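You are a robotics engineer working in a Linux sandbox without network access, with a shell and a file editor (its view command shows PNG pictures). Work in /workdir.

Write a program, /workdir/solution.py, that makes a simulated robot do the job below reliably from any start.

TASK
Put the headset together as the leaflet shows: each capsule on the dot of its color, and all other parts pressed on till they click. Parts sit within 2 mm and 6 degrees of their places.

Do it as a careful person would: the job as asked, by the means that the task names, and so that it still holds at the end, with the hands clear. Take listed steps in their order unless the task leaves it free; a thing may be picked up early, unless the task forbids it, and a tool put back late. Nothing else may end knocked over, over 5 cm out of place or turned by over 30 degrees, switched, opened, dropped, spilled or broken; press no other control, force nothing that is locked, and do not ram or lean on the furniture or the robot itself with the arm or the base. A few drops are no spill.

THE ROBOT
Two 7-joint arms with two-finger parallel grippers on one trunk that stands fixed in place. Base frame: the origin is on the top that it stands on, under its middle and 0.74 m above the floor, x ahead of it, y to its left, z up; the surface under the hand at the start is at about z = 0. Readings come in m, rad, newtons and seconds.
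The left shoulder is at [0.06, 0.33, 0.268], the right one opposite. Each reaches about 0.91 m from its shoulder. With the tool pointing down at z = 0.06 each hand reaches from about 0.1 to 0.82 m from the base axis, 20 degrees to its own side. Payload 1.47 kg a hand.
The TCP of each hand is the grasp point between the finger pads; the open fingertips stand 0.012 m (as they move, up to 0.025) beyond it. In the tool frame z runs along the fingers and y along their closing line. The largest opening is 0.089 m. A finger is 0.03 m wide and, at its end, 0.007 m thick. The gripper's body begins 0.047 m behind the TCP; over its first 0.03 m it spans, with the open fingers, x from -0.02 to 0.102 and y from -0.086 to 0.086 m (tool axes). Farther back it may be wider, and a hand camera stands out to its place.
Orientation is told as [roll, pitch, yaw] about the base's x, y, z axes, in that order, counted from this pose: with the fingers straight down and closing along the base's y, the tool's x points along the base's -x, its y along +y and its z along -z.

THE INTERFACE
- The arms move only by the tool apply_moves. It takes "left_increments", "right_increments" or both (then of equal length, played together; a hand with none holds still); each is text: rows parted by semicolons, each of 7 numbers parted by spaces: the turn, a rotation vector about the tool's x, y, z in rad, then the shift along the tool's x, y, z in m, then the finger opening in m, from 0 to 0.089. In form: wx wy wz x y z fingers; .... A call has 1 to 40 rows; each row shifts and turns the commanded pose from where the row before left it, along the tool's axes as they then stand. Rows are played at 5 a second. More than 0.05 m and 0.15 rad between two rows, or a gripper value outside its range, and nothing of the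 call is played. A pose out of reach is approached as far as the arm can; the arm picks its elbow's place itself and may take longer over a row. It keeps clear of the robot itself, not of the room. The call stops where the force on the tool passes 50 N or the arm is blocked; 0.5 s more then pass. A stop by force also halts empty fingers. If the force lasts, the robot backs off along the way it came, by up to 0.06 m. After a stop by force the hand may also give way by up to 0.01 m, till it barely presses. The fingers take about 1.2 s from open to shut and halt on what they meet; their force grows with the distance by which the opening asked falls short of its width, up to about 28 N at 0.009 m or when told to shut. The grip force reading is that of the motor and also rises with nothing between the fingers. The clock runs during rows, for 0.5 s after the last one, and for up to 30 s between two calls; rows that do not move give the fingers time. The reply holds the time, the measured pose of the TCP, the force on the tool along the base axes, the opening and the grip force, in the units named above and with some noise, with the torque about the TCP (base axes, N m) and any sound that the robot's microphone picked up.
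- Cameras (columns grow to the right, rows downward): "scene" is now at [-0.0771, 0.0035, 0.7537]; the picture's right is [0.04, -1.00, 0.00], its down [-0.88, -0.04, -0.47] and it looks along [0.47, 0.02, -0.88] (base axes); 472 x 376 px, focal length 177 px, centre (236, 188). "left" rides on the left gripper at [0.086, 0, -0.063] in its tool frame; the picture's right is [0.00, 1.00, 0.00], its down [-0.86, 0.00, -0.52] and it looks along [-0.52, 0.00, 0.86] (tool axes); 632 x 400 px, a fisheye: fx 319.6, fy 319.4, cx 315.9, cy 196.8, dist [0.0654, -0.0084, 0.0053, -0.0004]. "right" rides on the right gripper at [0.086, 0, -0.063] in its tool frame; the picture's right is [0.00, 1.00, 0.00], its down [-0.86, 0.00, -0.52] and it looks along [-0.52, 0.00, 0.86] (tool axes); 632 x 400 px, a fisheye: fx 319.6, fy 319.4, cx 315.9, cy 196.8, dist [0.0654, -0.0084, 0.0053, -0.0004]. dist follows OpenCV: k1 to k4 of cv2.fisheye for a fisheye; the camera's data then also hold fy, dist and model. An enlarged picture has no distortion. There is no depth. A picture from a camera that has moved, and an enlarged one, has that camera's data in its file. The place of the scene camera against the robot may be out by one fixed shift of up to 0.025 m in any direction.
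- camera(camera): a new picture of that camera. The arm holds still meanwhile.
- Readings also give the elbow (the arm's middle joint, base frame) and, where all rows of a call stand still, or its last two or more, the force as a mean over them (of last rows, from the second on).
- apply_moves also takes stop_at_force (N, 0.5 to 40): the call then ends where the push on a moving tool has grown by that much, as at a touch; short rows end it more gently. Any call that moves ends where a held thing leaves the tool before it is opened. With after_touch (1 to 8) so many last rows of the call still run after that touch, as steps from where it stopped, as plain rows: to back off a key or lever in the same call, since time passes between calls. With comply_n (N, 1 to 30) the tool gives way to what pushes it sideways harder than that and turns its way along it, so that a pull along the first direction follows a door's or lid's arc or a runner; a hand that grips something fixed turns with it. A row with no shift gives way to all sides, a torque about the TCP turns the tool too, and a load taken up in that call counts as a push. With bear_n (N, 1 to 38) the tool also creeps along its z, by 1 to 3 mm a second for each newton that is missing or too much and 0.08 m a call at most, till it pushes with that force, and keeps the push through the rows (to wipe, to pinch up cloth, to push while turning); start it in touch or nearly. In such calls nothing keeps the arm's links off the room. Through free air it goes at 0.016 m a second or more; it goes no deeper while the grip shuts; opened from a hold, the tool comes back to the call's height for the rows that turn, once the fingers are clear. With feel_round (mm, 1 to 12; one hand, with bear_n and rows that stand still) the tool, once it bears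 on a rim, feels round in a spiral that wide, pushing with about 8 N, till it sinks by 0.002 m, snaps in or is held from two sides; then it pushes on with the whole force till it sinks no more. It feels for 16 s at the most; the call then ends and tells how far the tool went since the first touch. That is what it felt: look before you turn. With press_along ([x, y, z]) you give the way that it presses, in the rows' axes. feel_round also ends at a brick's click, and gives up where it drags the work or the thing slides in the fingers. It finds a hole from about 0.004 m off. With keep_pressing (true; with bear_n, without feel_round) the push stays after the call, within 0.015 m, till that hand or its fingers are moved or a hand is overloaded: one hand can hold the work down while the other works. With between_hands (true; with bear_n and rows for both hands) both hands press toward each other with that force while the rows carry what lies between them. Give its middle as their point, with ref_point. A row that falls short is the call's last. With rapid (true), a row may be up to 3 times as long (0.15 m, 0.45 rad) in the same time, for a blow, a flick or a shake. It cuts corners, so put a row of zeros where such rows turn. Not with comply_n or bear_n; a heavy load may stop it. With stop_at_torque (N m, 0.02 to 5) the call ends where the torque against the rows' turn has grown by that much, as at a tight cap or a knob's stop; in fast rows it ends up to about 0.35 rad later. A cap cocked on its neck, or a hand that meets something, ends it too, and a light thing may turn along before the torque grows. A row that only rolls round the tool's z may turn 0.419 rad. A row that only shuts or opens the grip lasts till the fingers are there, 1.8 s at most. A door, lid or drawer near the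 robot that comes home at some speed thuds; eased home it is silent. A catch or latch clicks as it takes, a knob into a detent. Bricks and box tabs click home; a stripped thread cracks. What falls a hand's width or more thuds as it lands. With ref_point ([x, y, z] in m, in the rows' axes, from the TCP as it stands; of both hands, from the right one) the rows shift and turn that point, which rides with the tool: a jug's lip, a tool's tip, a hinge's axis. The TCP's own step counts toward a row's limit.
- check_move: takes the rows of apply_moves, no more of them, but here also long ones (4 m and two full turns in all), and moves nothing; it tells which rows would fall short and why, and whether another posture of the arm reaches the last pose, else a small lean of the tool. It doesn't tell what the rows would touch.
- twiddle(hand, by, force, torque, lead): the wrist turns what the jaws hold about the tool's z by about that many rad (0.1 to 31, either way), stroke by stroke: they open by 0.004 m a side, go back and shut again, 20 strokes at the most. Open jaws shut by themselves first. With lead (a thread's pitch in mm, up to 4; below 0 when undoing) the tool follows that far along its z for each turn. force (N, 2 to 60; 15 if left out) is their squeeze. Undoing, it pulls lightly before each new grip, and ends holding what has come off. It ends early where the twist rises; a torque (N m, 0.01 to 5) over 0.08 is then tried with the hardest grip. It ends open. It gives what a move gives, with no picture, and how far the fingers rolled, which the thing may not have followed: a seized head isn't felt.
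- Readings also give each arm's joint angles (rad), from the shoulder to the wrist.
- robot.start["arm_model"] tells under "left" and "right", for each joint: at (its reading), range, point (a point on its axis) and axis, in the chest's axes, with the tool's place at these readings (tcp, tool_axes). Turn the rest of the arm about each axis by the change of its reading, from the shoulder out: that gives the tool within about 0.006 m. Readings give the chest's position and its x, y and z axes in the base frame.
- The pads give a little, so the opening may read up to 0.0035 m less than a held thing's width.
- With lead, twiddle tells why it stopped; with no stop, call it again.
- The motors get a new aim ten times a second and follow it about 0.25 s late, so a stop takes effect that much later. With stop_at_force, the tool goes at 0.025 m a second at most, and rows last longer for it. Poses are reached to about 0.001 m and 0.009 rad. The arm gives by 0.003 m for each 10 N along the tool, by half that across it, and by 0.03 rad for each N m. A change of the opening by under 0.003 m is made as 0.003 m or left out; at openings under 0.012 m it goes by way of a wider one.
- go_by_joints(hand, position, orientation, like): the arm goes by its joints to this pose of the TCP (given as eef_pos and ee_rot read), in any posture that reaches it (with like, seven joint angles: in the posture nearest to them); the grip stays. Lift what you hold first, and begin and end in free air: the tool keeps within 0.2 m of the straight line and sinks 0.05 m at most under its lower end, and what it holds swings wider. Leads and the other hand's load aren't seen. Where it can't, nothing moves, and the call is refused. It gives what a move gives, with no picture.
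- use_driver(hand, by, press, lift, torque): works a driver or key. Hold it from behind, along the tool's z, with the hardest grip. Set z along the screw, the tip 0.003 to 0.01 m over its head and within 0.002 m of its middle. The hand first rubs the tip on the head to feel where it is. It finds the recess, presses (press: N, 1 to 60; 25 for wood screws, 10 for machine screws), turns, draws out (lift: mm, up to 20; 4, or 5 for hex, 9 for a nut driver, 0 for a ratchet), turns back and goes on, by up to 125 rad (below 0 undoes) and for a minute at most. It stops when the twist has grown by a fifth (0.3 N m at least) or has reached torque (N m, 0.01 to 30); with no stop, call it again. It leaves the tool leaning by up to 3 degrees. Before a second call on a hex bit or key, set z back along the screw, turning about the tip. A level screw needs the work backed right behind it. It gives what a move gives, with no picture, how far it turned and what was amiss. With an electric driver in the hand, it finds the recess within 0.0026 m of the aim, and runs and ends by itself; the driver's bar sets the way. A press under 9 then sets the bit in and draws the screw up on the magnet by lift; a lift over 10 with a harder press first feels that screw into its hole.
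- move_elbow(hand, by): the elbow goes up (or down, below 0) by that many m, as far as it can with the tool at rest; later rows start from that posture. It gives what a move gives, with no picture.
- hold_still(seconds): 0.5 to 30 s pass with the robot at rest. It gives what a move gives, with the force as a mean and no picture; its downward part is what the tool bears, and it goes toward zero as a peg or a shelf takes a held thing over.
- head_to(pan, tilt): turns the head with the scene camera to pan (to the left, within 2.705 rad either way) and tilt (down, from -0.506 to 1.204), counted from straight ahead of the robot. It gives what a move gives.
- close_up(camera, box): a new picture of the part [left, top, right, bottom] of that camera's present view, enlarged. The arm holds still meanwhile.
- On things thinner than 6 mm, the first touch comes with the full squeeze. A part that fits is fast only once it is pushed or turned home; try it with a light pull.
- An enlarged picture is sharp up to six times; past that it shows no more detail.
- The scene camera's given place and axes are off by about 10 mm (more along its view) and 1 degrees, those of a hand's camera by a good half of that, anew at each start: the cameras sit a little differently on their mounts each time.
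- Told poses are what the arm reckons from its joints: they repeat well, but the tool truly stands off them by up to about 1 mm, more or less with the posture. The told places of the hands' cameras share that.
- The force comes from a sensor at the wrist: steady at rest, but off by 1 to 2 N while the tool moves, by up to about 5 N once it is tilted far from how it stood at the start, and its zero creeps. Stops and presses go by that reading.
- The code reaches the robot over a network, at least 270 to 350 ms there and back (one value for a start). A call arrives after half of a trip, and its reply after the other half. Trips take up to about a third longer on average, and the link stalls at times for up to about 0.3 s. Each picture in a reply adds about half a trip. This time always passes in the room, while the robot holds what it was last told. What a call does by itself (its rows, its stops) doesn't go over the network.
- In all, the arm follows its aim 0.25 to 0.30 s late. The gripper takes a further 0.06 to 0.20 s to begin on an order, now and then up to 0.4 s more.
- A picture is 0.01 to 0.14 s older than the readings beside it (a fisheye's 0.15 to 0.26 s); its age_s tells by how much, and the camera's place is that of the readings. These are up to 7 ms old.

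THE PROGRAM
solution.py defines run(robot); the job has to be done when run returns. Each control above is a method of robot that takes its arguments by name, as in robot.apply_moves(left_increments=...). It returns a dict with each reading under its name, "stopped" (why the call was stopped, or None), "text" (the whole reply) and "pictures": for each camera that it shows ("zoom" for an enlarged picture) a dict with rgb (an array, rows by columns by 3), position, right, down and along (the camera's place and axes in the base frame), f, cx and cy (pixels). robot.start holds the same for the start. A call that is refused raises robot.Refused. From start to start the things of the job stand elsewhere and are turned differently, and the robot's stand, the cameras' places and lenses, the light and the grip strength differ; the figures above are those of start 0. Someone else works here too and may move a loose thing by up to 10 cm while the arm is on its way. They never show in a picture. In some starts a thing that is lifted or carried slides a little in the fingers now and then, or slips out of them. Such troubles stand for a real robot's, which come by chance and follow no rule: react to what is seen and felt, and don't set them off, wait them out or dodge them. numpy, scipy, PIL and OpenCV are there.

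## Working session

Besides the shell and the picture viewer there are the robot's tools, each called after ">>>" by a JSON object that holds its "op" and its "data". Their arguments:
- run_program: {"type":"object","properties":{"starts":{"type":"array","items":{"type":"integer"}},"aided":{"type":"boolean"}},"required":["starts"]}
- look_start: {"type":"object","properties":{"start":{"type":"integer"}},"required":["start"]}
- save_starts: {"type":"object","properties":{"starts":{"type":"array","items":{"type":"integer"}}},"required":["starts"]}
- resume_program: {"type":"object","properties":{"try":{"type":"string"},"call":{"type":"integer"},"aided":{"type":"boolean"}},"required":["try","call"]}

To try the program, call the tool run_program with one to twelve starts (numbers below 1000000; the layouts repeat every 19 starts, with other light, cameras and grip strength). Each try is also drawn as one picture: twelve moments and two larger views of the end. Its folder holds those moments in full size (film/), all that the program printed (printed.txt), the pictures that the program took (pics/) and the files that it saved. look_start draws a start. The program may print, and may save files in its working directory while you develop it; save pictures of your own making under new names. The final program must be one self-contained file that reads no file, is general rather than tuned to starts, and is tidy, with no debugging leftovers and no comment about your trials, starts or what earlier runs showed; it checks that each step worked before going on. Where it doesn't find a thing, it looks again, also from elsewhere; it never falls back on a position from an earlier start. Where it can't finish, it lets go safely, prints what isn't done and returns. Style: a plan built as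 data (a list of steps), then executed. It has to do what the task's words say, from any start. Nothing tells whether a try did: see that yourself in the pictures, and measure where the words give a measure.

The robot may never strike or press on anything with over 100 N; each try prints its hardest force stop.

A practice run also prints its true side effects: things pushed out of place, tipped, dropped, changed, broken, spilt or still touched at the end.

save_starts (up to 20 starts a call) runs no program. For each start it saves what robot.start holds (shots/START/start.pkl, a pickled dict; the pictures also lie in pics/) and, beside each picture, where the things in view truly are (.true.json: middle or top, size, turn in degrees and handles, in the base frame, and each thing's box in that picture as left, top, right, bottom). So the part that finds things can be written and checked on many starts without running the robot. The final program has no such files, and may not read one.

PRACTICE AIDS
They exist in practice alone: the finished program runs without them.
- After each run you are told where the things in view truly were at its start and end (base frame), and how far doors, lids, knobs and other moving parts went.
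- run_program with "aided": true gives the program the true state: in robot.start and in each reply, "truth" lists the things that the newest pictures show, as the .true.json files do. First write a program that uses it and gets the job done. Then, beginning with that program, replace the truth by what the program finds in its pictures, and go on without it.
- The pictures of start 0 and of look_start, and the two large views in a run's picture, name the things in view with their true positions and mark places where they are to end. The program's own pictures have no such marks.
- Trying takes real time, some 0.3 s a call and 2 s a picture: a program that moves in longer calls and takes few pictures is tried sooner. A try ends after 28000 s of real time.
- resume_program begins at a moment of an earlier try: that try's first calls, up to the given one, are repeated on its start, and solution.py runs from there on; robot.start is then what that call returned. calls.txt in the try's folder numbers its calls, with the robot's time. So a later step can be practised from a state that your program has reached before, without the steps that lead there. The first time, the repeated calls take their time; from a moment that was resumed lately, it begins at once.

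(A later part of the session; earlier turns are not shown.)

```bash
cd /workdir; cat src/s3_parts.py src/s4_hand.py
```

```text
# ----------------------------------------------------------------------------
# The headset. The frame's origin lies between its cups, y runs toward the band;
# a loose part's origin is the middle of its underside (for the boom, of its block).
# ----------------------------------------------------------------------------

CUPS = [(-50, 0), (50, 0)]
PEG = (-84, -27.1)
PIN = (52, -73.7)
BOOM_ARM = [(-0.3, -6), (1.1, -22.45), (6.3, -38.5), (16.5, -53.25), (32.45, -65.9), (46, -71.3)]

CAPSULE_SHAPE = (Shape().lathe([(0, 0), (14, 0), (14, 15.9), (13, 16.9), (0, 16.9)])
                 .ring(10.5, 17.05).ring(4.1, 17.05, count=36))
GRILLE_SHAPE = Shape().lathe([(0, 0), (23.5, 0), (23.5, 15.1), (22, 16.6), (0, 16.6)])
CUSHION_SHAPE = Shape().lathe(
    [(24, 0), (27, 0), (27.93, 4.44), (28.69, 8.82), (28.13, 12.48), (27.16, 15.06), (25.2, 16.6),
     (22, 17), (19, 16.6), (16.53, 15.33), (15.36, 12.44), (15.75, 8.29), (24, 8.29)],
    smooth=range(2, 11))
FOAM_SHAPE = Shape().lathe([(0, 0), (9.5, 0), (10.45, 13.75), (9.55, 17.5), (8.45, 20.55),
                            (6.85, 22.3), (4.5, 23.4), (0, 23.4)], smooth=range(2, 7))
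BOOM_SHAPE = (Shape().prism(rectangle(0, 0, 8, 8), 0, 12.9, 0.9, 0.6, crease=False)
              .prism(strip(BOOM_ARM, 2.9), 0, 8.8)
              .lathe([(0, 0), (8.5, 0), (8.5, 8.9), (7.5, 9.9), (4.45, 9.9), (4.45, 22.85),
                      (3.45, 23.85), (0, 23.85)], PIN, count=36))


def on_band(first, last, count, radius=73.6):
    """Points along the band between two angles (degrees)."""
    return radial(np.radians(np.linspace(first, last, count)))[:, :2] * radius + [0, 87.7]


def frame_shape():
    shape = Shape().prism(strip(on_band(6.5, 173.5, 15), 2.5), 0.3, 17.9, 2.5, 0.4, crease=False)
    shape.prism(strip(on_band(54, 126, 7, 68.2), 3), 0.5, 18.1, 2.5)
    shape.prism([(-72.35, -4.9), (-89.55, -19.95), (-92.35, -23.55), (-93, -28.55), (-90.9, -33.1),
                 (-86.7, -35.8), (-81.45, -35.8), (-58.85, -20.9)], 0.6, 2, 1.1)
    shape.prism(rectangle(*PEG, 3.8, 2.4), 1, 9.4, 0.7, 0.5)
    for cup in CUPS:
        shape.lathe([(0, 0.4), (25.45, 0.4), (25.45, 8.3), (20, 8.9), (20, 12.7), (18.8, 13.9),
                     (15.45, 13.9), (14.45, 12.9), (14.45, 5.1), (0, 5.1)], cup)
        shape.ring(11, 5.15, cup)
        shape.prism(rectangle(cup[0], 29.7, 7.8, 9.7), -0.5, 8.2, bevel=0.9, crease=False)
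    return shape


def posts_along(line, count, radius, top):
    line = np.array(line, float)
    at = np.linspace(0, len(line) - 1, count)
    xs, ys = (np.interp(at, np.arange(len(line)), values) for values in line.T)
    return [(x, y, radius, top) for x, y in zip(xs, ys)]


# Where to grip a thing: the middle of the pads (x, y, height of the fingertips), the hand's
# yaws, the thing's width there, and the opening to ask for.
Hold = namedtuple("Hold", "at yaws width squeeze")
# How a part goes on: the height of its underside when it is home, how far above that it may come
# to rest unpressed, the height from which it is lowered straight, from where the fingertips press it,
# with which forces in turn, and the point between the pads about which it droops.
Mounting = namedtuple("Mounting", "home play lead press forces pivot", defaults=[(0, 0, 0)])
# `patch` lies where the thing has its colour; `posts` fill the room that it takes up.
# `lever` is about half its length, or 0 if it is round.
# A part is mounted in its first hold; the others serve to shift it.
Kind = namedtuple("Kind", "name shape colour patch posts lever holds mounting")

ACROSS = np.array([-np.pi / 2, np.pi / 2])
FIRM = (24, 32, 38)


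def round_holds(height, width, squeeze):
    return [Hold((0, 0, tips), [0], width, squeeze) for tips in (height, 2)]


def capsule(colour):
    return Kind(f"{colour} capsule", CAPSULE_SHAPE, colour, circle(12.2, 16.9), [(0, 0, 14, 17)], 0,
                round_holds(10, 28, 16), Mounting(5.1, 4, 12, Hold((0, 0, 21), [0], 20, 20), ()))


BLUE_CAPSULE, RED_CAPSULE = capsule("blue"), capsule("red")
GRILLE = Kind("grille", GRILLE_SHAPE, "grey", circle(19, 16.6), [(0, 0, 23.5, 16.6)], 0,
              round_holds(6, 47, 35), Mounting(9.0, 3.3, 9, Hold((0, 0, 21), [0], 20, 20), FIRM))
CUSHION = Kind("cushion", CUSHION_SHAPE, "black", circle(22, 17), [(0, 0, 28.7, 17)], 0,
               round_holds(5, 57.4, 54.5), Mounting(19.0, 3.3, 10, Hold((0, 0, 21), [0], 36, 36), FIRM))
FOAM = Kind("foam", FOAM_SHAPE, "orange", circle(3, 15), [(0, 0, 10.5, 23.4)], 0,
            round_holds(4, 20.9, 19.5), Mounting(12.8, 6, 17, Hold((0, 0, 28), [0], 0, 0), (9, 16, 24)))
BOOM = Kind("boom", BOOM_SHAPE, None, None,
            [(0, 0, 9.5, 12.4), (*PIN, 8.5, 10), (*PIN, 4.5, 24), *posts_along(BOOM_ARM, 16, 3.3, 8.7)], 45,
            [Hold((0, -17, 2), ACROSS, 15.8, 0), Hold((0, 0, 2), ACROSS, 15.8, 0),
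             Hold((*PIN, 2), np.radians([-42, -22, -2, 138, 158, 178]), 17, 0)],
            Mounting(2.8, 3.6, 10, Hold((0, -8, 17), ACROSS, 0, 0), FIRM, (0, -4.5, 7.8)))
BAND_HOLDS = [Hold((*on_band(angle, angle, 1, radius)[0], 3), np.radians(angle) + ACROSS, width, 0)
              for angle, radius, width in ((90, 70.3, 12.5), (28, 72.8, 7), (152, 72.8, 7))]
FRAME = Kind("frame", frame_shape(), None, None,
             [(*PEG, 4.5, 10), (*PEG, 9, 3), (-73, -17, 11, 3),
              *posts_along(on_band(-45, 225, 19), 48, 4, 18), *posts_along(on_band(54, 126, 7, 68), 12, 4, 18),
              *((x, y, radius, 14) for x, _ in CUPS for y, radius in ((0, 25.5), (30, 12)))],
             80, [BAND_HOLDS[0], *BAND_HOLDS], None)


def colour_name(colour, table):
    """What a colour is called, judged against the table's colour close by."""
    red, green, blue = colour / table
    if max(red, green, blue) < 0.4 or min(red, green, blue) > 0.73 * max(red, green, blue):
        return "black" if green < 0.55 else "grey"
    if blue > red:
        return "blue"
    return "red" if green - blue < 0.21 * (red - blue) else "orange"


def footprint_gap(posts, others):
    """The gap on the table between two sets of posts."""
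    apart = np.linalg.norm(posts[:, None, :2] - others[:, :2], axis=2)
    return (apart - posts[:, None, 2] - others[:, 2]).min(initial=1000)


def askew(pose):
    return pose.tilt > 0.1 or pose.p[2] > 3


class Thing:
    """A thing on the table. While it is not `found`, its pose is where it was last.

    One that has `fallen` may lie any way up, and on other things.
    """

    def __init__(self, kind, pose):
        self.kind, self.shape, self.own_posts = kind, kind.shape, np.array(kind.posts, float)
        self.pose, self.found, self.fallen, self.mistaken = pose, False, False, []
        self.clicked, self.doubted, self.presses = False, False, 0
        self.middle = Pose(np.mean([extreme(kind.shape.edges[:, :3], 0) for extreme in (np.min, np.max)], 0))
        self.spins = [Pose.level((0, 0, 0), yaw)
                      for yaw in ([0] if kind.lever else np.arange(24) * np.pi / 12)]

    def lose(self, near):
        self.pose, self.found, self.fallen = Pose(near.p * [1, 1, 0]), False, True
        self.doubted, self.presses = False, 0

    def lowest(self, pose):
        return pose(self.shape.edges[:, :3])[:, 2].min()

    def posts(self, pose=None):
        pose, (_, _, radius, top) = pose or self.pose, self.own_posts.T
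        middles = pose(self.own_posts[:, [0, 1, 3]] * [1, 1, 0.5])
        rise = top / 2 * abs(math.cos(pose.tilt)) + radius * math.sin(pose.tilt)
        return np.c_[middles[:, :2], radius, middles[:, 2] + rise]

    def rim(self):
        """Points round its underside, in its own axes."""
        return np.vstack([circle(radius, 0, 6) + [x, y, 0] for x, y, radius, _ in self.own_posts])

    def match(self, view, at=(0, 0, 0), radius=250):
        return Match((view, self.shape.around(at, radius)), lever=min(self.kind.lever, radius) or 20)

    def measure(self, view, guess, reach, at=(0, 0), radius=250):
        """Fits it, or its part round `at`, within `reach` of a guess and on the guess's level."""
        centre, turns = Pose([*at[:2], 0]), self.kind.lever > 0 and radius > 40
        fit = self.match(view, centre.p, radius).locate(
            guess * centre, [reach, reach, 0, 0, 0, turns * reach / 80], [3, 3, 0, 0, 0, turns * 0.04],
            step=min(2, reach / 2), tries=1 + 2 * (reach > 5))
        return fit._replace(pose=fit.pose * centre.inverse())

    def measure_freely(self, view, guess, reach):
        """Fits it within `reach` of a guess, at whatever height and tilt."""
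        fit = self.match(view, self.middle.p).locate(
            guess * self.middle, [reach] * 3 + [reach / 60] * 3, [10] * 3 + [0.2] * 3, tries=1)
        return fit._replace(pose=fit.pose * self.middle.inverse())

    def guess_fallen(self, view):
        """Where in the picture it may lie: leaning on something, on its side or upside down."""
        match, lever = self.match(view, self.middle.p), self.kind.lever
        if lever:
            tilts = [(0, 0, 0), *(radial(np.arange(4) * np.pi / 2) * 13 / lever)]
        else:
            tilts, match.lever = [(0, tilt, 0) for tilt in (0, 0.35, 0.7, np.pi / 2, np.pi)], 7
        for tilt in tilts:
            lying = Pose(view.on_table(view.size / 2), turn(tilt))
            start = lying.shifted(-UP * self.lowest(lying)) * self.middle
            turns = np.pi * (lever > 0 or 0 < tilt[1] < np.pi)
            for pose in match.search(start, [300, 300, 0, 0, 0, turns], 3 + lever / 20, keep=4):
                yield pose * self.middle.inverse()

    def has_its_colour(self, view, pose):
        return self.kind.colour is None or self.kind.colour == colour_name(
            view.colour(pose(self.kind.patch)), view.colour(circle(45, 0) + pose.p * [1, 1, 0]))


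class Frame(Thing):
    """The frame, and the parts that have been put on it in the steps of the plan."""

    def __init__(self, pose):
        super().__init__(FRAME, pose)
        self.seats = {"peg": PEG, "pin": np.add(PEG, PIN)}
        self.parts = {}

    def seat(self, step):
        return Pose([*self.seats[step.seat], step.kind.mounting.home])

    def note(self, step, part):
        """Notes that the step's part is on its seat now, or with None that it is not."""
        self.parts = {done: on for done, on in {**self.parts, step: part}.items() if on}
        self.shape = Shape().join(FRAME.shape)
        for done, on in self.parts.items():
            self.shape.join(on.shape, self.seat(done).p, edges=on.clicked)
        self.own_posts = np.vstack([FRAME.posts, *(on.posts(self.seat(done))
                                                   for done, on in self.parts.items())])

    def has_its_colour(self, view, pose):
        """Reads the dots in the cups, as long as they are bare."""
        if self.parts:
            return True
        dots = np.array([view.colour(pose(circle(5, 5.1) + [*cup, 0])) for cup in CUPS])
        blueness = (dots[:, 2] - dots[:, 0]) / (dots[:, 2] + dots[:, 0] + 1)
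        if np.ptp(blueness) > 0.4:
            self.seats.update({"blue dot": CUPS[blueness.argmax()], "red dot": CUPS[blueness.argmin()]})
        return np.ptp(blueness) > 0.4


# ----------------------------------------------------------------------------
# A hand. Its pose is level when the fingers point down: z up, x away from its camera.
# ----------------------------------------------------------------------------

TOOL_AXES = np.diag([-1.0, 1.0, -1.0])
WIDEST = 89.0
WIDE_BOX, FINGER_BOX = [126, 0, 506, 380], [156, 80, 476, 400]
WRIST = UP * 270
SIDEWAYS = Pose(R=turn([np.pi / 2, 0, 0]))
# A finger's layers (pad, plate, rib, link): half width, height over the tip, corner radius, depths.
FINGER = [(14.57, 1.14, 2.59, 0, 1.93), (15.85, 0, 3.47, 1.93, 6.96), (7.85, 9.2, 3.36, 6.96, 13.9),
          (12, 41, 1, 7, 17), (12, 50, 1, 17, 23), (12, 55, 1, 23, 29), (12, 59, 1, 29, 70)]


class Setback(Exception):
    """Something did not go as planned."""


def fingertips(opening):
    """How far below the grasp point the fingertips are at this opening."""
    return float(np.interp(opening, [0, 16, 28, 47, 57, 70, 89],
                           [24.4, 25.4, 25.1, 23.3, 21.7, 18.8, 12.3]))


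def fingers_shape(opening, margin=0.0):
    """Both fingers, to be placed by SIDEWAYS; only the outline of their ends counts as edges."""
    shape, tip = Shape(), -fingertips(opening)
    for side, (half, bottom, radius, near, far) in itertools.product((-1, 1), FINGER):
        shape.prism(rounded(half + margin, tip + bottom - margin, tip + 75, radius),
                    *sorted(side * (opening / 2 + np.array([near - margin, far + margin]))), 1.0)
    shape.edges = shape.edges[shape.edges[:, 1] < tip + 28]
    shape.edges[:, 12] = 0
    return shape


def hand_points(opening):
    """Points that fill out the fingers, their links, the gripper's body and the wrist."""
    tip, half = -fingertips(opening), opening / 2
    blocks = [((-16, -8, 0, 8, 16), (half, half + 7), (tip + 1, tip + 10, tip + 36)),
              ((-8, 0, 8), (half + 14,), (tip + 9, tip + 36)),
              ((-16, 16), (half + 35,), (tip + 45,)),
              ((-102, -60, -20, 20), (0, 43, 86), (47, 77)),
              ((-110, -30, 55), (0, 65), (120, 200, 280))]
    points = np.array([p for block in blocks for p in itertools.product(*block)], float)
    return np.vstack([points, points * [1, -1, 1]])


class Hand:
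    def __init__(self, robot, side):
        self.robot, self.side, self.reply = robot, side, robot.start
        self.asked = self.opening
        self.lens = robot.start["pictures"][side]
        self.first_pose = self.pose
        self.camera = self.pose.inverse() * told_place(self.lens)
        model = robot.start["arm_model"][side]
        self.base = np.array([*model["point"][0][:2], 0]) * 1000
        self.wrist_sense = np.sign(model["axis"][6][2])
        self.clicks, self.shunned = 0, []
        self.load = self.grip = None

    def reading(self, name):
        return np.array(self.reply[f"{self.side}_{name}"], float)

    @property
    def pose(self):
        return Pose(self.reading("eef_pos") * 1000,
                    Rotation.from_euler("xyz", self.reading("ee_rot")).as_matrix())

    @property
    def opening(self):
        return float(self.reading("width")) * 1000

    def bearing(self, point):
        return math.atan2(point[1] - self.base[1], point[0] - self.base[0])

    def twist(self, pose):
        """How far the wrist is wound; at 0, its middle, the camera faces the arm's base."""
        return wrap(pose.yaw - self.bearing(pose.p) - np.pi)

    def reach(self, pose):
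        """How far out from the arm's base the wrist stands."""
        return math.hypot(*(pose(WRIST) - self.base)[:2])

    def strain(self, pose):
        """How awkward a pose is for the arm: 0 at its easiest, infinite beyond its range."""
        reach, twist = self.reach(pose), self.twist(pose)
        if not 174 < reach < 780 or abs(twist) > 2.85:
            return np.inf
        folded = (max(0, 250 - reach) / 45) ** 2 + 8 * (reach < 212)
        return folded + (max(0, reach - 520) / 120) ** 2 + (twist / 2.2) ** 2 + self.misgivings(pose)

    def misgivings(self, pose):
        """Grows with each setback at a pose like this one."""
        return sum(math.exp(-np.sum(((failed(WRIST) - pose(WRIST)) / [60, 60, 200]) ** 2))
                   * (1.5 + 2 * math.exp(-np.sum((failed.R - pose.R) ** 2))) for failed in self.shunned)

    def setback(self, pose, why):
        self.shunned.append(pose)
        return Setback(why)

    def elbow(self, pose):
        """About where the elbow stands, from the lengths of the upper arm and the forearm."""
        wrist = pose(WRIST)
        out, up = self.reach(pose) - 76, wrist[2] - 268
        span = math.hypot(out, up)
        slope = math.atan2(up, out) + math.acos(np.clip((span ** 2 + 298 ** 2 - 351 ** 2)
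                                                        / (2 * 298 * span), -1, 1))
        return self.base + 298 * math.cos(slope) * radial(self.bearing(wrist))

    def detour(self, pose):
        """How far the hand has to go, its turn included."""
        here = self.pose
        return np.linalg.norm(pose.p - here.p) + 150 * abs(self.twist(pose) - self.twist(here))

    def polar(self, bearing, radius, height, twist=0.0, lean=0.0):
        return Pose.leaning(self.base + radius * radial(bearing) + UP * height,
                            bearing + np.pi + twist, lean)

    def arcs(self, start, goal):
        """Lists of poses by which to go: straight, or round the arm's base, far out or close in."""
        ends = np.array([(self.bearing(pose.p), self.twist(pose)) for pose in (start, goal)])
        bends = np.linspace(*ends, 3 + int(np.ptp(ends[:, 0]) / 0.5))[1:-1]
        return [[], *([self.polar(bearing, radius, 0, twist * share) for bearing, twist in bends]
                      for radius in (330, 250, 195) for share in (1, 0))]

    def route(self, goals, stride=40, swivel=0.135):
        """Row poses through the goals, turning the way that keeps the wrist within its range."""
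        at, poses = self.pose, []
        joint = self.reading("joint angles")[6] * self.wrist_sense
        wound = joint + wrap(self.twist(at) - joint)
        for goal in goals:
            swing = wrap(self.bearing(goal.p) - self.bearing(at.p))
            spin = wrap(goal.yaw - at.yaw)
            if abs(wound + spin - swing) > max(np.pi, abs(wound) + 0.2):
                spin = self.twist(goal) - wound + swing
            wound += spin - swing
            lean, new_lean = (Rotation.from_matrix(turn(-UP * pose.yaw) @ pose.R).as_rotvec()
                              for pose in (at, goal))
            count = math.ceil(max(1, np.linalg.norm(goal.p - at.p) / stride,
                                  math.hypot(spin, np.linalg.norm(new_lean - lean)) / swivel))
            for share in np.arange(1, count + 1) / count:
                poses.append(Pose(at.p + share * (goal.p - at.p), turn(UP * (at.yaw + share * spin))
                                  @ turn(lean + share * (new_lean - lean))))
            at = goal
        return poses

    def rows(self, poses, at, opening):
        rows = []
        for pose in poses:
            step = at.inverse() * pose
            numbers = [*TOOL_AXES @ Rotation.from_matrix(step.R).as_rotvec(),
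                       *TOOL_AXES @ step.p / 1000, opening / 1000]
            rows.append(" ".join(f"{n:.6f}" for n in numbers))
            at = pose
        return {f"{self.side}_increments": "; ".join(rows)}

    def can_follow(self, goals):
        poses = self.route(goals, 150, 0.5)
        try:
            reply = self.robot.check_move(**self.rows(poses, self.pose, self.asked))
        except self.robot.Refused:
            return False
        return "every row is in reach" in reply["text"]

    def play(self, poses, **options):
        """Plays the rows, and tells why they were stopped, if they were."""
        at = self.pose
        for i in range(0, len(poses), 40):
            self.reply = self.robot.apply_moves(**self.rows(poses[i:i + 40], at, self.asked), **options)
            self.clicks += any(word in str(self.reply.get("heard")) for word in ("snap", "click"))
            if self.load and "left the tool" in str(self.reply["stopped"]):
                self.lose_load()
            if self.reply["stopped"]:
                return self.reply["stopped"]
            at = poses[i:i + 40][-1]
        return None

    @property
    def load_pose(self):
        return self.pose * self.grip.place.inverse()

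    def lose_load(self):
        thing, self.load = self.load, None
        thing.lose(self.load_pose)
        raise Setback(f"the {thing.kind.name} has left the fingers")

    def gets_to(self, goal, stride, rest=2):
        """Moves straight through free air, and backs off from a touch; tells whether it arrived."""
        for _ in range(4):
            start = self.pose
            stopped = self.play(self.route([goal], stride) + [goal] * rest)
            if np.linalg.norm(self.reading("ft_force")) > 12:
                self.play(self.route([start], 10)[:4])
                return False
            miss = goal.inverse() * self.pose
            if not stopped and np.linalg.norm(miss.p) < 4 and miss.angle < 0.05:
                return True
            if "left the tool" not in str(stopped) and (stopped or np.allclose(self.pose.p, start.p, atol=2)):
                break
        return False

    def move(self, *goals, stride=40):
        for goal in goals:
            last = goal is goals[-1]
            if (last or self.detour(goal) > 4) and not self.gets_to(goal, stride, rest=2 * last):
                raise self.setback(goals[-1], f"the {self.side} hand did not get through")

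    def rise(self, by):
        """Goes straight up or, where the arm is folded too far for that, up and outward."""
        height, outward = self.pose.p[2] + by, radial(self.bearing(self.pose.p))
        if not any(self.gets_to(self.pose.shifted((height - self.pose.p[2]) * (UP + slant * outward)), 12)
                   for slant in (0, 0.5, 1, -0.5)):
            raise Setback(f"the {self.side} hand cannot rise")

    def set_fingers(self, opening):
        self.asked = min(opening, WIDEST)
        for _ in range(3):
            if not self.play([self.pose]):
                return

    def sink(self, height, force, stride=1.5):
        """Goes slowly straight down to a height; tells whether a touch of this force came first."""
        for _ in range(3):
            goal = self.pose.at_height(height)
            stopped = self.play(self.route([goal], stride), stop_at_force=force)
            if "left the tool" not in str(stopped):
                break
        if not stopped and self.pose.p[2] > height + 4:
            raise self.setback(goal, f"the {self.side} hand does not reach down there")
        return bool(stopped)

    def descend(self, goal):
        """Goes over the goal, and feels its way down to it."""
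        self.move(goal.at_height(self.pose.p[2]))
        if self.sink(goal.p[2], 5, stride=4):
            raise self.setback(goal, f"the {self.side} hand has met something")

    def line_up(self, goal):
        """Comes down to the goal and evens out what is left, in the arm's whole millimetres."""
        self.descend(goal.shifted(UP * 4))
        self.move(goal)
        for _ in range(2):
            miss = (goal.p - self.pose.p) * [1, 1, 0]
            if abs(miss).max() > 0.6:
                self.move(self.pose.shifted(np.round(miss) * (abs(miss) > 0.6)))

    def look(self, box=WIDE_BOX):
        zoom = self.robot.close_up(camera=self.side, box=box)["pictures"]["zoom"]
        fingers = fingers_shape(self.opening, 0.8), self.pose * SIDEWAYS
        return View(zoom, self.pose * self.camera, [fingers])

    def calibrate(self):
        """Finds the camera's true place on the hand from the outline of the fingers."""
        fits = []
        for opening in (40, 52, 25):
            self.set_fingers(opening)
            self.set_fingers(opening)
            view = self.look(FINGER_BOX)
            view.place, view.blockers = self.camera, []
            match = Match((view, fingers_shape(self.opening)), axes=self.camera.R)
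            fits.append(match.locate(SIDEWAYS, [20, 20, 28, 0, 0, 0],
                                     [10, 10, 15, 0.012, 0.012, 0.012], step=2.5))
            if fits[-1].quality > 0.7:
                break
        best = max(fits, key=lambda fit: fit.quality)
        if best.quality < 0.45:
            raise Setback(f"the {self.side} camera does not show its fingers")
        self.camera = SIDEWAYS * best.pose.inverse() * self.camera
```

```bash
cd /workdir; cat src/s5_room.py src/s6_bench.py src/s7_survey.py
```

```text
# ----------------------------------------------------------------------------
# What stands in the way: the walls, the leaflet on its stand, and the robot's own columns
# ----------------------------------------------------------------------------

LEAFLET_SLOPE = math.radians(60)


def leaflet_shape():
    """The sheet's border and the lines between its panels, from the middle of its foot."""
    sheet, shape = Pose(R=turn([LEAFLET_SLOPE, 0, 0])), Shape()
    lines = [[(x, 0, 0), (x, 306 if abs(x) > 200 else 277, 0)] for x in (-210, -101, 0, 101, 210)]
    lines += [[(-210, y, 0), (210, y, 0)] for y in (9, 143, 277, 306)]
    for line in lines:
        shape.line(*sheet(line), sheet.R[:, 2], sheet.R[:, 2], gap=8)
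    return shape


def find_leaflet(head_view, hand_views):
    shape = leaflet_shape()
    rough = Match(*((view, shape) for view in (head_view, *hand_views)), lever=200)
    fine = Match(*((view, shape) for view in hand_views), lever=200)

    def support(pose):
        """How many of its edges the pictures bear out, each camera being allowed its own error."""
        fits = [Match((view, shape), lever=200).locate(
            pose, [error] * 3 + [0, 0, 0.03], [10] * 3 + [0.02] * 3, step=5, tries=1)
            for view, error in zip((head_view, *hand_views), (35, 15, 15))]
        return sum((fit.quality - 0.2) * fit.count for fit in fits)

    guesses = rough.search(Pose.level([470, 0, 0], -np.pi / 2), [340, 560, 0, 0, 0, 1.4], 16, keep=12)
    return max((fine.locate(guess, [16, 16, 0, 0, 0, 0.08], [10, 10, 0, 0, 0, 0.05], step=5, tries=1).pose
                for guess in guesses), key=support)


def find_walls(view, sight_gap):
    """The lines (outward normal, distance) where the pale table meets strongly coloured walls."""
    low, high = view.image.min(2), view.image.max(2)
    painted = ((low < 0.3 * high) & (high > 30)).astype(np.uint8)
    spots = view.on_table(np.dstack(np.meshgrid(*map(np.arange, view.size))))
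    bare = in_sight(view.place.p, spots, lambda points: sight_gap(points) - 25, 300)
    pale = ((low > 0.4 * high) & (high > 60) & bare).astype(np.uint8)
    distances, along = np.arange(200, 1200, 10.0), np.arange(-1200, 1200, 15.0)
    normals = radial(np.radians(np.arange(360)))
    support = []
    for normal in normals:
        cells = distances[:, None, None] * normal + along[:, None] * np.cross(UP, normal)
        pixels = view.project(cells).astype(np.float32)
        before, beyond = (cv2.remap(mask, pixels, None, cv2.INTER_NEAREST) for mask in (pale, painted))
        support.append(sum((before[4 - k:-4 - k or None] & beyond[4 + k:len(beyond) - 4 + k]).sum(1)
                           for k in (1, 2, 4)) * 5)
    lengths, at = np.max(support, axis=1), distances[4 + np.argmax(support, axis=1)]
    first = np.argmax(lengths + np.roll(lengths, 90))
    return [(normals[i], at[i]) for i in (first, first - 90) if lengths[i] > 100]


class Room:
    def __init__(self, head_picture, hands, hand_views):
        head_view = View(head_picture, told_place(head_picture))
        self.leaflet = find_leaflet(head_view, hand_views)
        self.walls = find_walls(head_view, self.leaflet_gap)
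        self.columns = [(0, 0, 52, 800), *((*hand.base[:2], radius, top) for hand in hands
                                           for radius, top in ((64, 12), (48, 200), (75, 330)))]
        self.feet = np.vstack([np.array(self.columns)[:, :2],
                               self.leaflet([(-210, 0, 0), (210, 0, 0)])[:, :2]])

    def wall_gap(self, points):
        gaps = [distance - 45 - points @ normal for normal, distance in self.walls]
        return np.min([np.full(points.shape[:-1], 1000.0), *gaps], axis=0)

    def leaflet_gap(self, points):
        x, y, z = np.moveaxis(self.leaflet.inverse()(points), -1, 0)
        in_front = z * math.cos(LEAFLET_SLOPE) - y * math.sin(LEAFLET_SLOPE)
        return np.max([abs(x) - 210, in_front, y - 195, z - 267], axis=0) - 6

    def column_gap(self, points):
        return post_gap(points, self.columns)

    def sight_gap(self, points):
        return np.minimum(self.leaflet_gap(points), self.column_gap(points))

    def clearance(self, posts):
        """How far a thing's posts stand from all of it."""
        feet = posts[:, :3] * [1, 1, 0]
        return np.min(np.minimum(self.sight_gap(feet), self.wall_gap(feet) + 45) - posts[:, 2])

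    def gaps(self, hand, pose, points):
        """The room that a hand's points and its arm leave to the leaflet, the walls and the robot."""
        wrist = pose(WRIST)[:2]
        mast = segment_gap(np.zeros(2), hand.base[:2], wrist) - 70
        shoulder = np.linalg.norm(wrist - hand.base[:2] * [1, -1]) - 210
        return (self.leaflet_gap(points).min(),
                min(self.wall_gap(points).min(), self.wall_gap(hand.elbow(pose)) - 60),
                min(self.column_gap(points).min(), mast, shoulder))


# ----------------------------------------------------------------------------
# Finding a way for a hand
# ----------------------------------------------------------------------------

HOVER = 45.0
LEANS = (-0.52, -0.26, 0, 0.35, 0.7, 1.0)
# `place` is the hand's pose in the thing's axes; `quality` is that of the fit that measured it.
Grip = namedtuple("Grip", "hold place lean quality", defaults=(0, 0))


class Way(namedtuple("Way", "cost hand grip pose")):
    """A hand and its grip on a thing that is at `pose` (spun, if it is round)."""

    @property
    def goal(self):
        return self.pose * self.grip.place


def grips(holds, leans=(0,)):
    """The grips in these holds. A leaning finger grips with the lower corner of its end."""
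    return [Grip(hold, Pose.leaning(hold.at + UP * 4.4 * math.sin(-lean), yaw, lean)
                 * Pose([8 * (lean < 0), 0, fingertips(hold.width)]), lean)
            for hold in holds for yaw in hold.yaws for lean in leans]


def rescue_grips(thing, pose):
    """The grips on a thing that lies askew, with what each costs; the fingers close level."""
    for hold, spin in itertools.product(thing.kind.holds[1:], thing.spins):
        waist = pose([*hold.at[:2], thing.own_posts[0, 3] / 2])
        for across in (pose * spin).R @ radial(np.add(hold.yaws, np.pi / 2))[..., None]:
            if abs(across[2, 0]) > (0.35 if thing.kind.lever else 0.14):
                continue
            for lean, aside, depth in itertools.product(LEANS, (-11, -5, 0, 5, 11), (8, 3.5, -2)):
                goal = (Pose.leaning(waist, math.atan2(-across[0, 0], across[1, 0]), lean)
                        * Pose([aside, 0, fingertips(hold.width) - depth]))
                place = pose.inverse() * goal
                left = righting_lean(place) - np.clip(righting_lean(place), LEANS[0], LEANS[-1])
                yield Grip(hold, place), ([abs(aside), 8 - depth, abs(lean), abs(across[2, 0]), abs(left)]
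                                          @ np.array([0.1, 0.3, 1.5, 6, 8]))


def righting_lean(place):
    """How the hand has to lean for a thing in this grip to stand upright."""
    return math.atan2(-place.R[2, 0], place.R[2, 2])


def righted(thing, grip):
    """The grip as it counts for standing a thing on the table, as nearly upright as the hand can."""
    yaw = math.atan2(-grip.place.R[0, 1], grip.place.R[1, 1])
    hand = Pose.leaning((0, 0, 0), yaw, np.clip(righting_lean(grip.place), LEANS[0], LEANS[-1]))
    held = hand * grip.place.inverse()
    lowest = min(thing.lowest(held), hand(hand_points(grip.hold.width))[:, 2].min() - 1)
    return grip._replace(place=hand.shifted(-held.at_height(lowest).p))


def cheapest(ways):
    return min([way.cost for way in ways], default=np.inf)


def shortfall(gap, wanted):
    return np.maximum(0, 1 - gap / wanted) ** 2


class Bench:
    """The hands, the room, and the things on the table."""

    def __init__(self, robot):
        self.hands = [Hand(robot, side) for side in ("left", "right")]
        self.things, self.frame, self.room = [], None, None

    def loose(self):
        """The things that lie on the table by themselves, as far as is known."""
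        taken = [*self.frame.parts.values(), *(hand.load for hand in self.hands)]
        return [thing for thing in self.things if thing not in taken]

    def posts(self, *but):
        return np.vstack([np.zeros((0, 4)), *(thing.posts() for thing in self.loose()
                                              if thing.found and thing not in but)])

    def cost(self, hand, pose, opening, posts):
        """How awkward and how tight it is for the hand to stand at a pose; infinite if it can't."""
        cost = hand.strain(pose)
        if cost == np.inf:
            return cost
        points = pose(hand_points(opening))
        posts = posts[(posts[:, 3] > points[:, 2].min() - 1.5)
                      & (np.linalg.norm(posts[:, :2] - pose.p[:2], axis=1) < 170)]
        things = post_gap(points[points[:, 2] < 60], posts).min(initial=100)
        leaflet, walls, robot = self.room.gaps(hand, pose, points)
        if things < 2 or min(leaflet, walls, points[:, 2].min()) < 0 or robot < -30:
            return np.inf
        return cost + shortfall(np.array([things, leaflet, robot]), [12, 25, 40]) @ [3, 2, 2]

    def ways(self, hand, grip, thing, pose, posts, slack=14):
        """The ways for a hand to have a thing at a pose in this grip."""
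        poses = [pose * spin for spin in thing.spins]
        ways = [Way(self.cost(hand, pose * grip.place, grip.hold.width + slack, posts) - 3 * grip.lean,
                    hand, grip, pose) for pose in poses]
        return [way for way in ways if way.cost < np.inf]

    def rescues(self, thing, pose):
        posts, choice = self.posts(thing), list(rescue_grips(thing, pose))
        ways = [Way(cost + self.cost(hand, pose * grip.place, grip.hold.width + 14, posts), hand, grip, pose)
                for hand in self.hands for grip, cost in choice]
        return [way for way in ways if way.cost < np.inf]

    def paths(self, hand, goal):
        """Lists of poses that lead the hand through free air to the goal, from the best on."""
        start, posts = hand.pose, self.posts()
        body = hand_points(max(hand.opening, hand.asked))
        if hand.load:
            body = np.vstack([body, hand.grip.place.inverse()(hand.load.rim())])

        def gaps(poses):
            points = np.array([pose(body) for pose in poses])
            return np.c_[post_gap(points[:, body[:, 2] < 60], posts).min(1),
                         [self.room.gaps(hand, *pair) for pair in zip(poses, points)],
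                         [hand.reach(pose) - 170 for pose in poses]]

        least = np.minimum(gaps([start, goal]).min(0) - 2, [4, 4, 0, -35, 0])
        rated, floor = [], max(start.p[2], goal.p[2])
        for arc in hand.arcs(start, goal):
            options = []
            for height in (floor, *(height for height in (floor + 25, 200, 340) if height > floor)):
                goals = [*(pose.at_height(height) for pose in (start, *arc, goal)), goal]
                along = gaps(hand.route(goals, 25, 0.25))
                if (along >= least).all():
                    options.append((len(along) / 15 + shortfall(along, [14, 30, 20, 40, 50]).sum(), goals))
            rated += sorted(options, key=lambda option: option[0])[:1]
        return [goals for _, goals in sorted(rated, key=lambda option: option[0])]

    def make_room(self, hand, goals):
        """Has the other hand rest where it is well clear of this one's way."""
        other, = (each for each in self.hands if each is not hand)
        swept = np.array([np.linspace(hand.base, pose.p, 8)[2:, :2]
                          for pose in (hand.pose, *hand.route(goals, 80, 9))]).reshape(-1, 2)

        def gap(rest):
            return segment_gap(swept, (other.base + rest.p)[:2] / 2, rest.p[:2]).min()

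        if gap(other.pose) > 290:
            return
        rests = [other.polar(bearing, radius, 330) for bearing in np.radians(np.arange(-120, 121, 15))
                 for radius in (300, 400)]
        rests = [rest for rest in rests if self.cost(other, rest, WIDEST, self.posts()) < 0.5]
        rests.sort(key=lambda rest: 0.1 * np.linalg.norm(rest.p - other.pose.p) - min(gap(rest), 400))
        for rest in rests[:8]:
            if gap(rest) < gap(other.pose) + 20:
                return
            for path in self.paths(other, rest)[:3]:
                if other.can_follow(path):
                    other.move(*path)
                    return

    def travel(self, hand, goal, then=()):
        """Takes the hand to the goal, if it gets there and could go on from there; tells whether."""
        for path in self.paths(hand, goal)[:3]:
            self.make_room(hand, [*path, *then])
            if hand.can_follow([*path, *then]):
                hand.move(*path, stride=25 if hand.load else 40)
                return True
        return False

    def approach(self, ways, ahead=0):
        """Takes a hand to hover by the best of the ways that it can reach, and returns that way."""
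        for _ in range(5 * bool(ways)):
            way = min(ways, key=lambda way: way.cost + way.hand.misgivings(way.goal)
                      + way.hand.detour(way.goal) / 600)
            hover = way.goal.shifted(UP * HOVER + ahead * radial(way.goal.yaw))
            if self.travel(way.hand, hover, [way.goal]):
                return way
            way.hand.shunned.append(way.goal)
        raise Setback("no hand gets there")

    def free_places(self, thing, near):
        """Poses at which the thing would lie free on the table, from the nearest on."""
        on_table = np.vstack([self.room.feet, *(each.posts()[:, :2] for each in self.things if each.found)])
        table = cv2.convexHull(on_table.astype(np.float32))[:, 0]
        others = self.posts(thing)
        if thing is not self.frame:
            others = np.vstack([others, Thing(BOOM, self.frame.pose * Pose([*PEG, 0])).posts()])
        moves = np.array(list(itertools.product(
            *[np.arange(-10, 11) * 40] * 2, np.arange(-5, 7) * np.pi / 6 if thing.kind.lever else [0])))
        for x, y, yaw in moves[np.argsort(np.linalg.norm(moves * [1, 1, thing.kind.lever], axis=1))]:
            pose = Pose.level([near.p[0] + x, near.p[1] + y, 0], near.yaw + yaw)
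            posts = thing.posts(pose)
            if (footprint_gap(posts, others) > 22 and in_polygon(table, *posts[:, :2].T).all()
                    and self.room.clearance(posts) > 25):
                yield pose


# ----------------------------------------------------------------------------
# Searching the table with the hands' cameras
# ----------------------------------------------------------------------------

class Survey:
    def __init__(self, bench):
        self.bench, room = bench, bench.room
        spots = np.array(list(itertools.product(np.arange(-200, 900, 30), np.arange(-900, 900, 30), [0.0])))
        self.spots = spots[(room.sight_gap(spots) > 0) & (room.wall_gap(spots) > -45)]
        self.stations = [(hand, pose) for hand in bench.hands for pose in itertools.starmap(
            hand.polar, itertools.product(np.radians(np.arange(-140, 141, 20)), (270, 390, 510), [300],
                                          (-1.6, -0.8, 0, 0.8, 1.6), (0.2, 0.54)))
                      if (pose.p[0] > 100 or abs(pose.p[1]) > abs(hand.base[1]))
                      and bench.cost(hand, pose, WIDEST, np.zeros((0, 4))) < 1]
        self.cover = np.array([self.shown(pose * hand.camera) for hand, pose in self.stations])
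        self.visits = np.zeros(len(self.stations))

    def shown(self, camera):
        """How well a picture from this place shows each spot: 0 to 1."""
        q = camera.inverse()(self.spots)
        off_axis = np.abs(q[:, :2] + [0, 0.1] * q[:, 2:]).max(1) / np.maximum(q[:, 2], 1)
        cover = np.clip((0.6 - off_axis) / 0.2, 0, 1) * np.clip((620 - np.linalg.norm(q, axis=1)) / 150, 0, 1)
        cover[cover > 0] *= in_sight(camera.p, self.spots[cover > 0], self.bench.room.sight_gap, 800)
        return cover

    def find_all(self):
        """Looks from place after place until nothing is missing, first where it was last."""
        unseen = np.ones(len(self.spots))
        for _ in range(16):
            missing = [thing for thing in self.bench.loose() if not thing.found]
            if not missing:
                return
            apart = np.array([np.linalg.norm(self.spots - thing.pose.p, axis=1) for thing in missing])
            interest = unseen * (np.exp(-(apart / 130) ** 2) + 0.1 * np.exp(-(apart / 450) ** 4)).sum(0)
            detour = np.array([hand.detour(pose) for hand, pose in self.stations])
            best = np.argmax(self.cover @ interest / (1 + detour / 2000) / (1 + self.visits))
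            self.visits[best] += 1
            hand, pose = self.stations[best]
            hand.asked = WIDEST
            if self.bench.travel(hand, pose):
                self.study(hand.look())
                unseen *= 1 - 0.93 * self.cover[best]
            else:
                self.visits[best] += 10
        missing = [thing for thing in self.bench.loose() if not thing.found]
        for thing in missing:
            thing.lose(thing.pose)
        if missing:
            raise Setback("not found: " + ", ".join(thing.kind.name for thing in missing))

    def study(self, view):
        """Checks the known things that a picture shows, and searches it for the missing ones."""
        bench = self.bench
        view.blank(bench.room.sight_gap, 800)
        whole = view.without([])
        for thing in sorted(bench.loose(), key=lambda thing: (thing is not bench.frame, not thing.found)):
            if thing.found and not thing.fallen and self.in_view(view, thing, thing.pose):
                self.adopt(view, thing, [thing.measure(view, thing.pose, 5)], 0.4)
            if not thing.found and not thing.fallen:
                guesses = thing.match(view).search(
                    Pose(view.on_table(view.size / 2)), [300, 300, 0, 0, 0, np.pi * (thing.kind.lever > 0)],
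                    3 + thing.kind.lever / 20, keep=6)
                self.adopt(view, thing, [thing.measure(view, guess, 5) for guess in guesses], 0.52)
            if thing.found:
                view.blank(lambda points, posts=thing.posts(): post_gap(points, posts), 40)
        for thing in bench.loose():
            if not thing.found and thing.fallen:
                rest = whole.without([other for other in bench.loose() if other.found])
                fits = [self.settled(rest, thing, guess) for guess in thing.guess_fallen(rest)]
                self.adopt(rest, thing, fits, 0.52)

    def settled(self, view, thing, guess):
        """Fits a fallen thing: one that nothing holds up stands level, unless it has tipped over."""
        fit = thing.measure_freely(view, guess, 2)
        posts = thing.posts(fit.pose)
        gap = min(footprint_gap(posts, self.bench.posts(thing)), self.bench.room.clearance(posts))
        if fit.pose.tilt > 1 or gap < 3 and askew(fit.pose):
            return fit
        return thing.measure(view, Pose.level(fit.pose.p * [1, 1, 0], fit.pose.yaw), 5)

    def in_view(self, view, thing, pose):
        points = thinned(pose(thing.rim()), 40)
        clear = (view.within(view.project(points)) & view.unblocked(points)
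                 & in_sight(view.place.p, points, self.bench.room.sight_gap, 800))
        return clear.mean() > 0.7 and view.scale(pose.p) > 0.8

    def could_be(self, thing, pose):
        """Whether there is room for the thing at this pose."""
        bench, frame = self.bench, self.bench.frame
        if not thing.fallen:
            return thing is frame or footprint_gap(thing.posts(pose), bench.posts(thing)) > -4
        twins = [frame.pose * frame.seat(step) for step in frame.parts if step.kind is thing.kind]
        twins += [other.pose for other in bench.loose() if other.found and other.kind is thing.kind]
        return -6 < thing.lowest(pose) < 38 and all(
            np.linalg.norm(twin(thing.middle.p) - pose(thing.middle.p)) > 15 for twin in twins)

    def adopt(self, view, thing, fits, least):
        """Takes the fit with the most to show for it that is clear, possible and of the right colour."""
        thing.found = False
        for fit in sorted(fits, key=lambda fit: (0.3 - fit.quality) * fit.count):
            doubts = sum(np.linalg.norm(fit.pose.p - spot) < 10 for spot in thing.mistaken)
            if (fit.quality > least + 0.1 * doubts and self.could_be(thing, fit.pose)
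                    and self.in_view(view, thing, fit.pose) and thing.has_its_colour(view, fit.pose)):
                thing.pose, thing.found = fit.pose, True
                break
        for other in self.bench.loose():
            if thing.found and other is not thing and not (thing.fallen or other.fallen):
                other.found &= footprint_gap(thing.posts(), other.posts()) > -4
```

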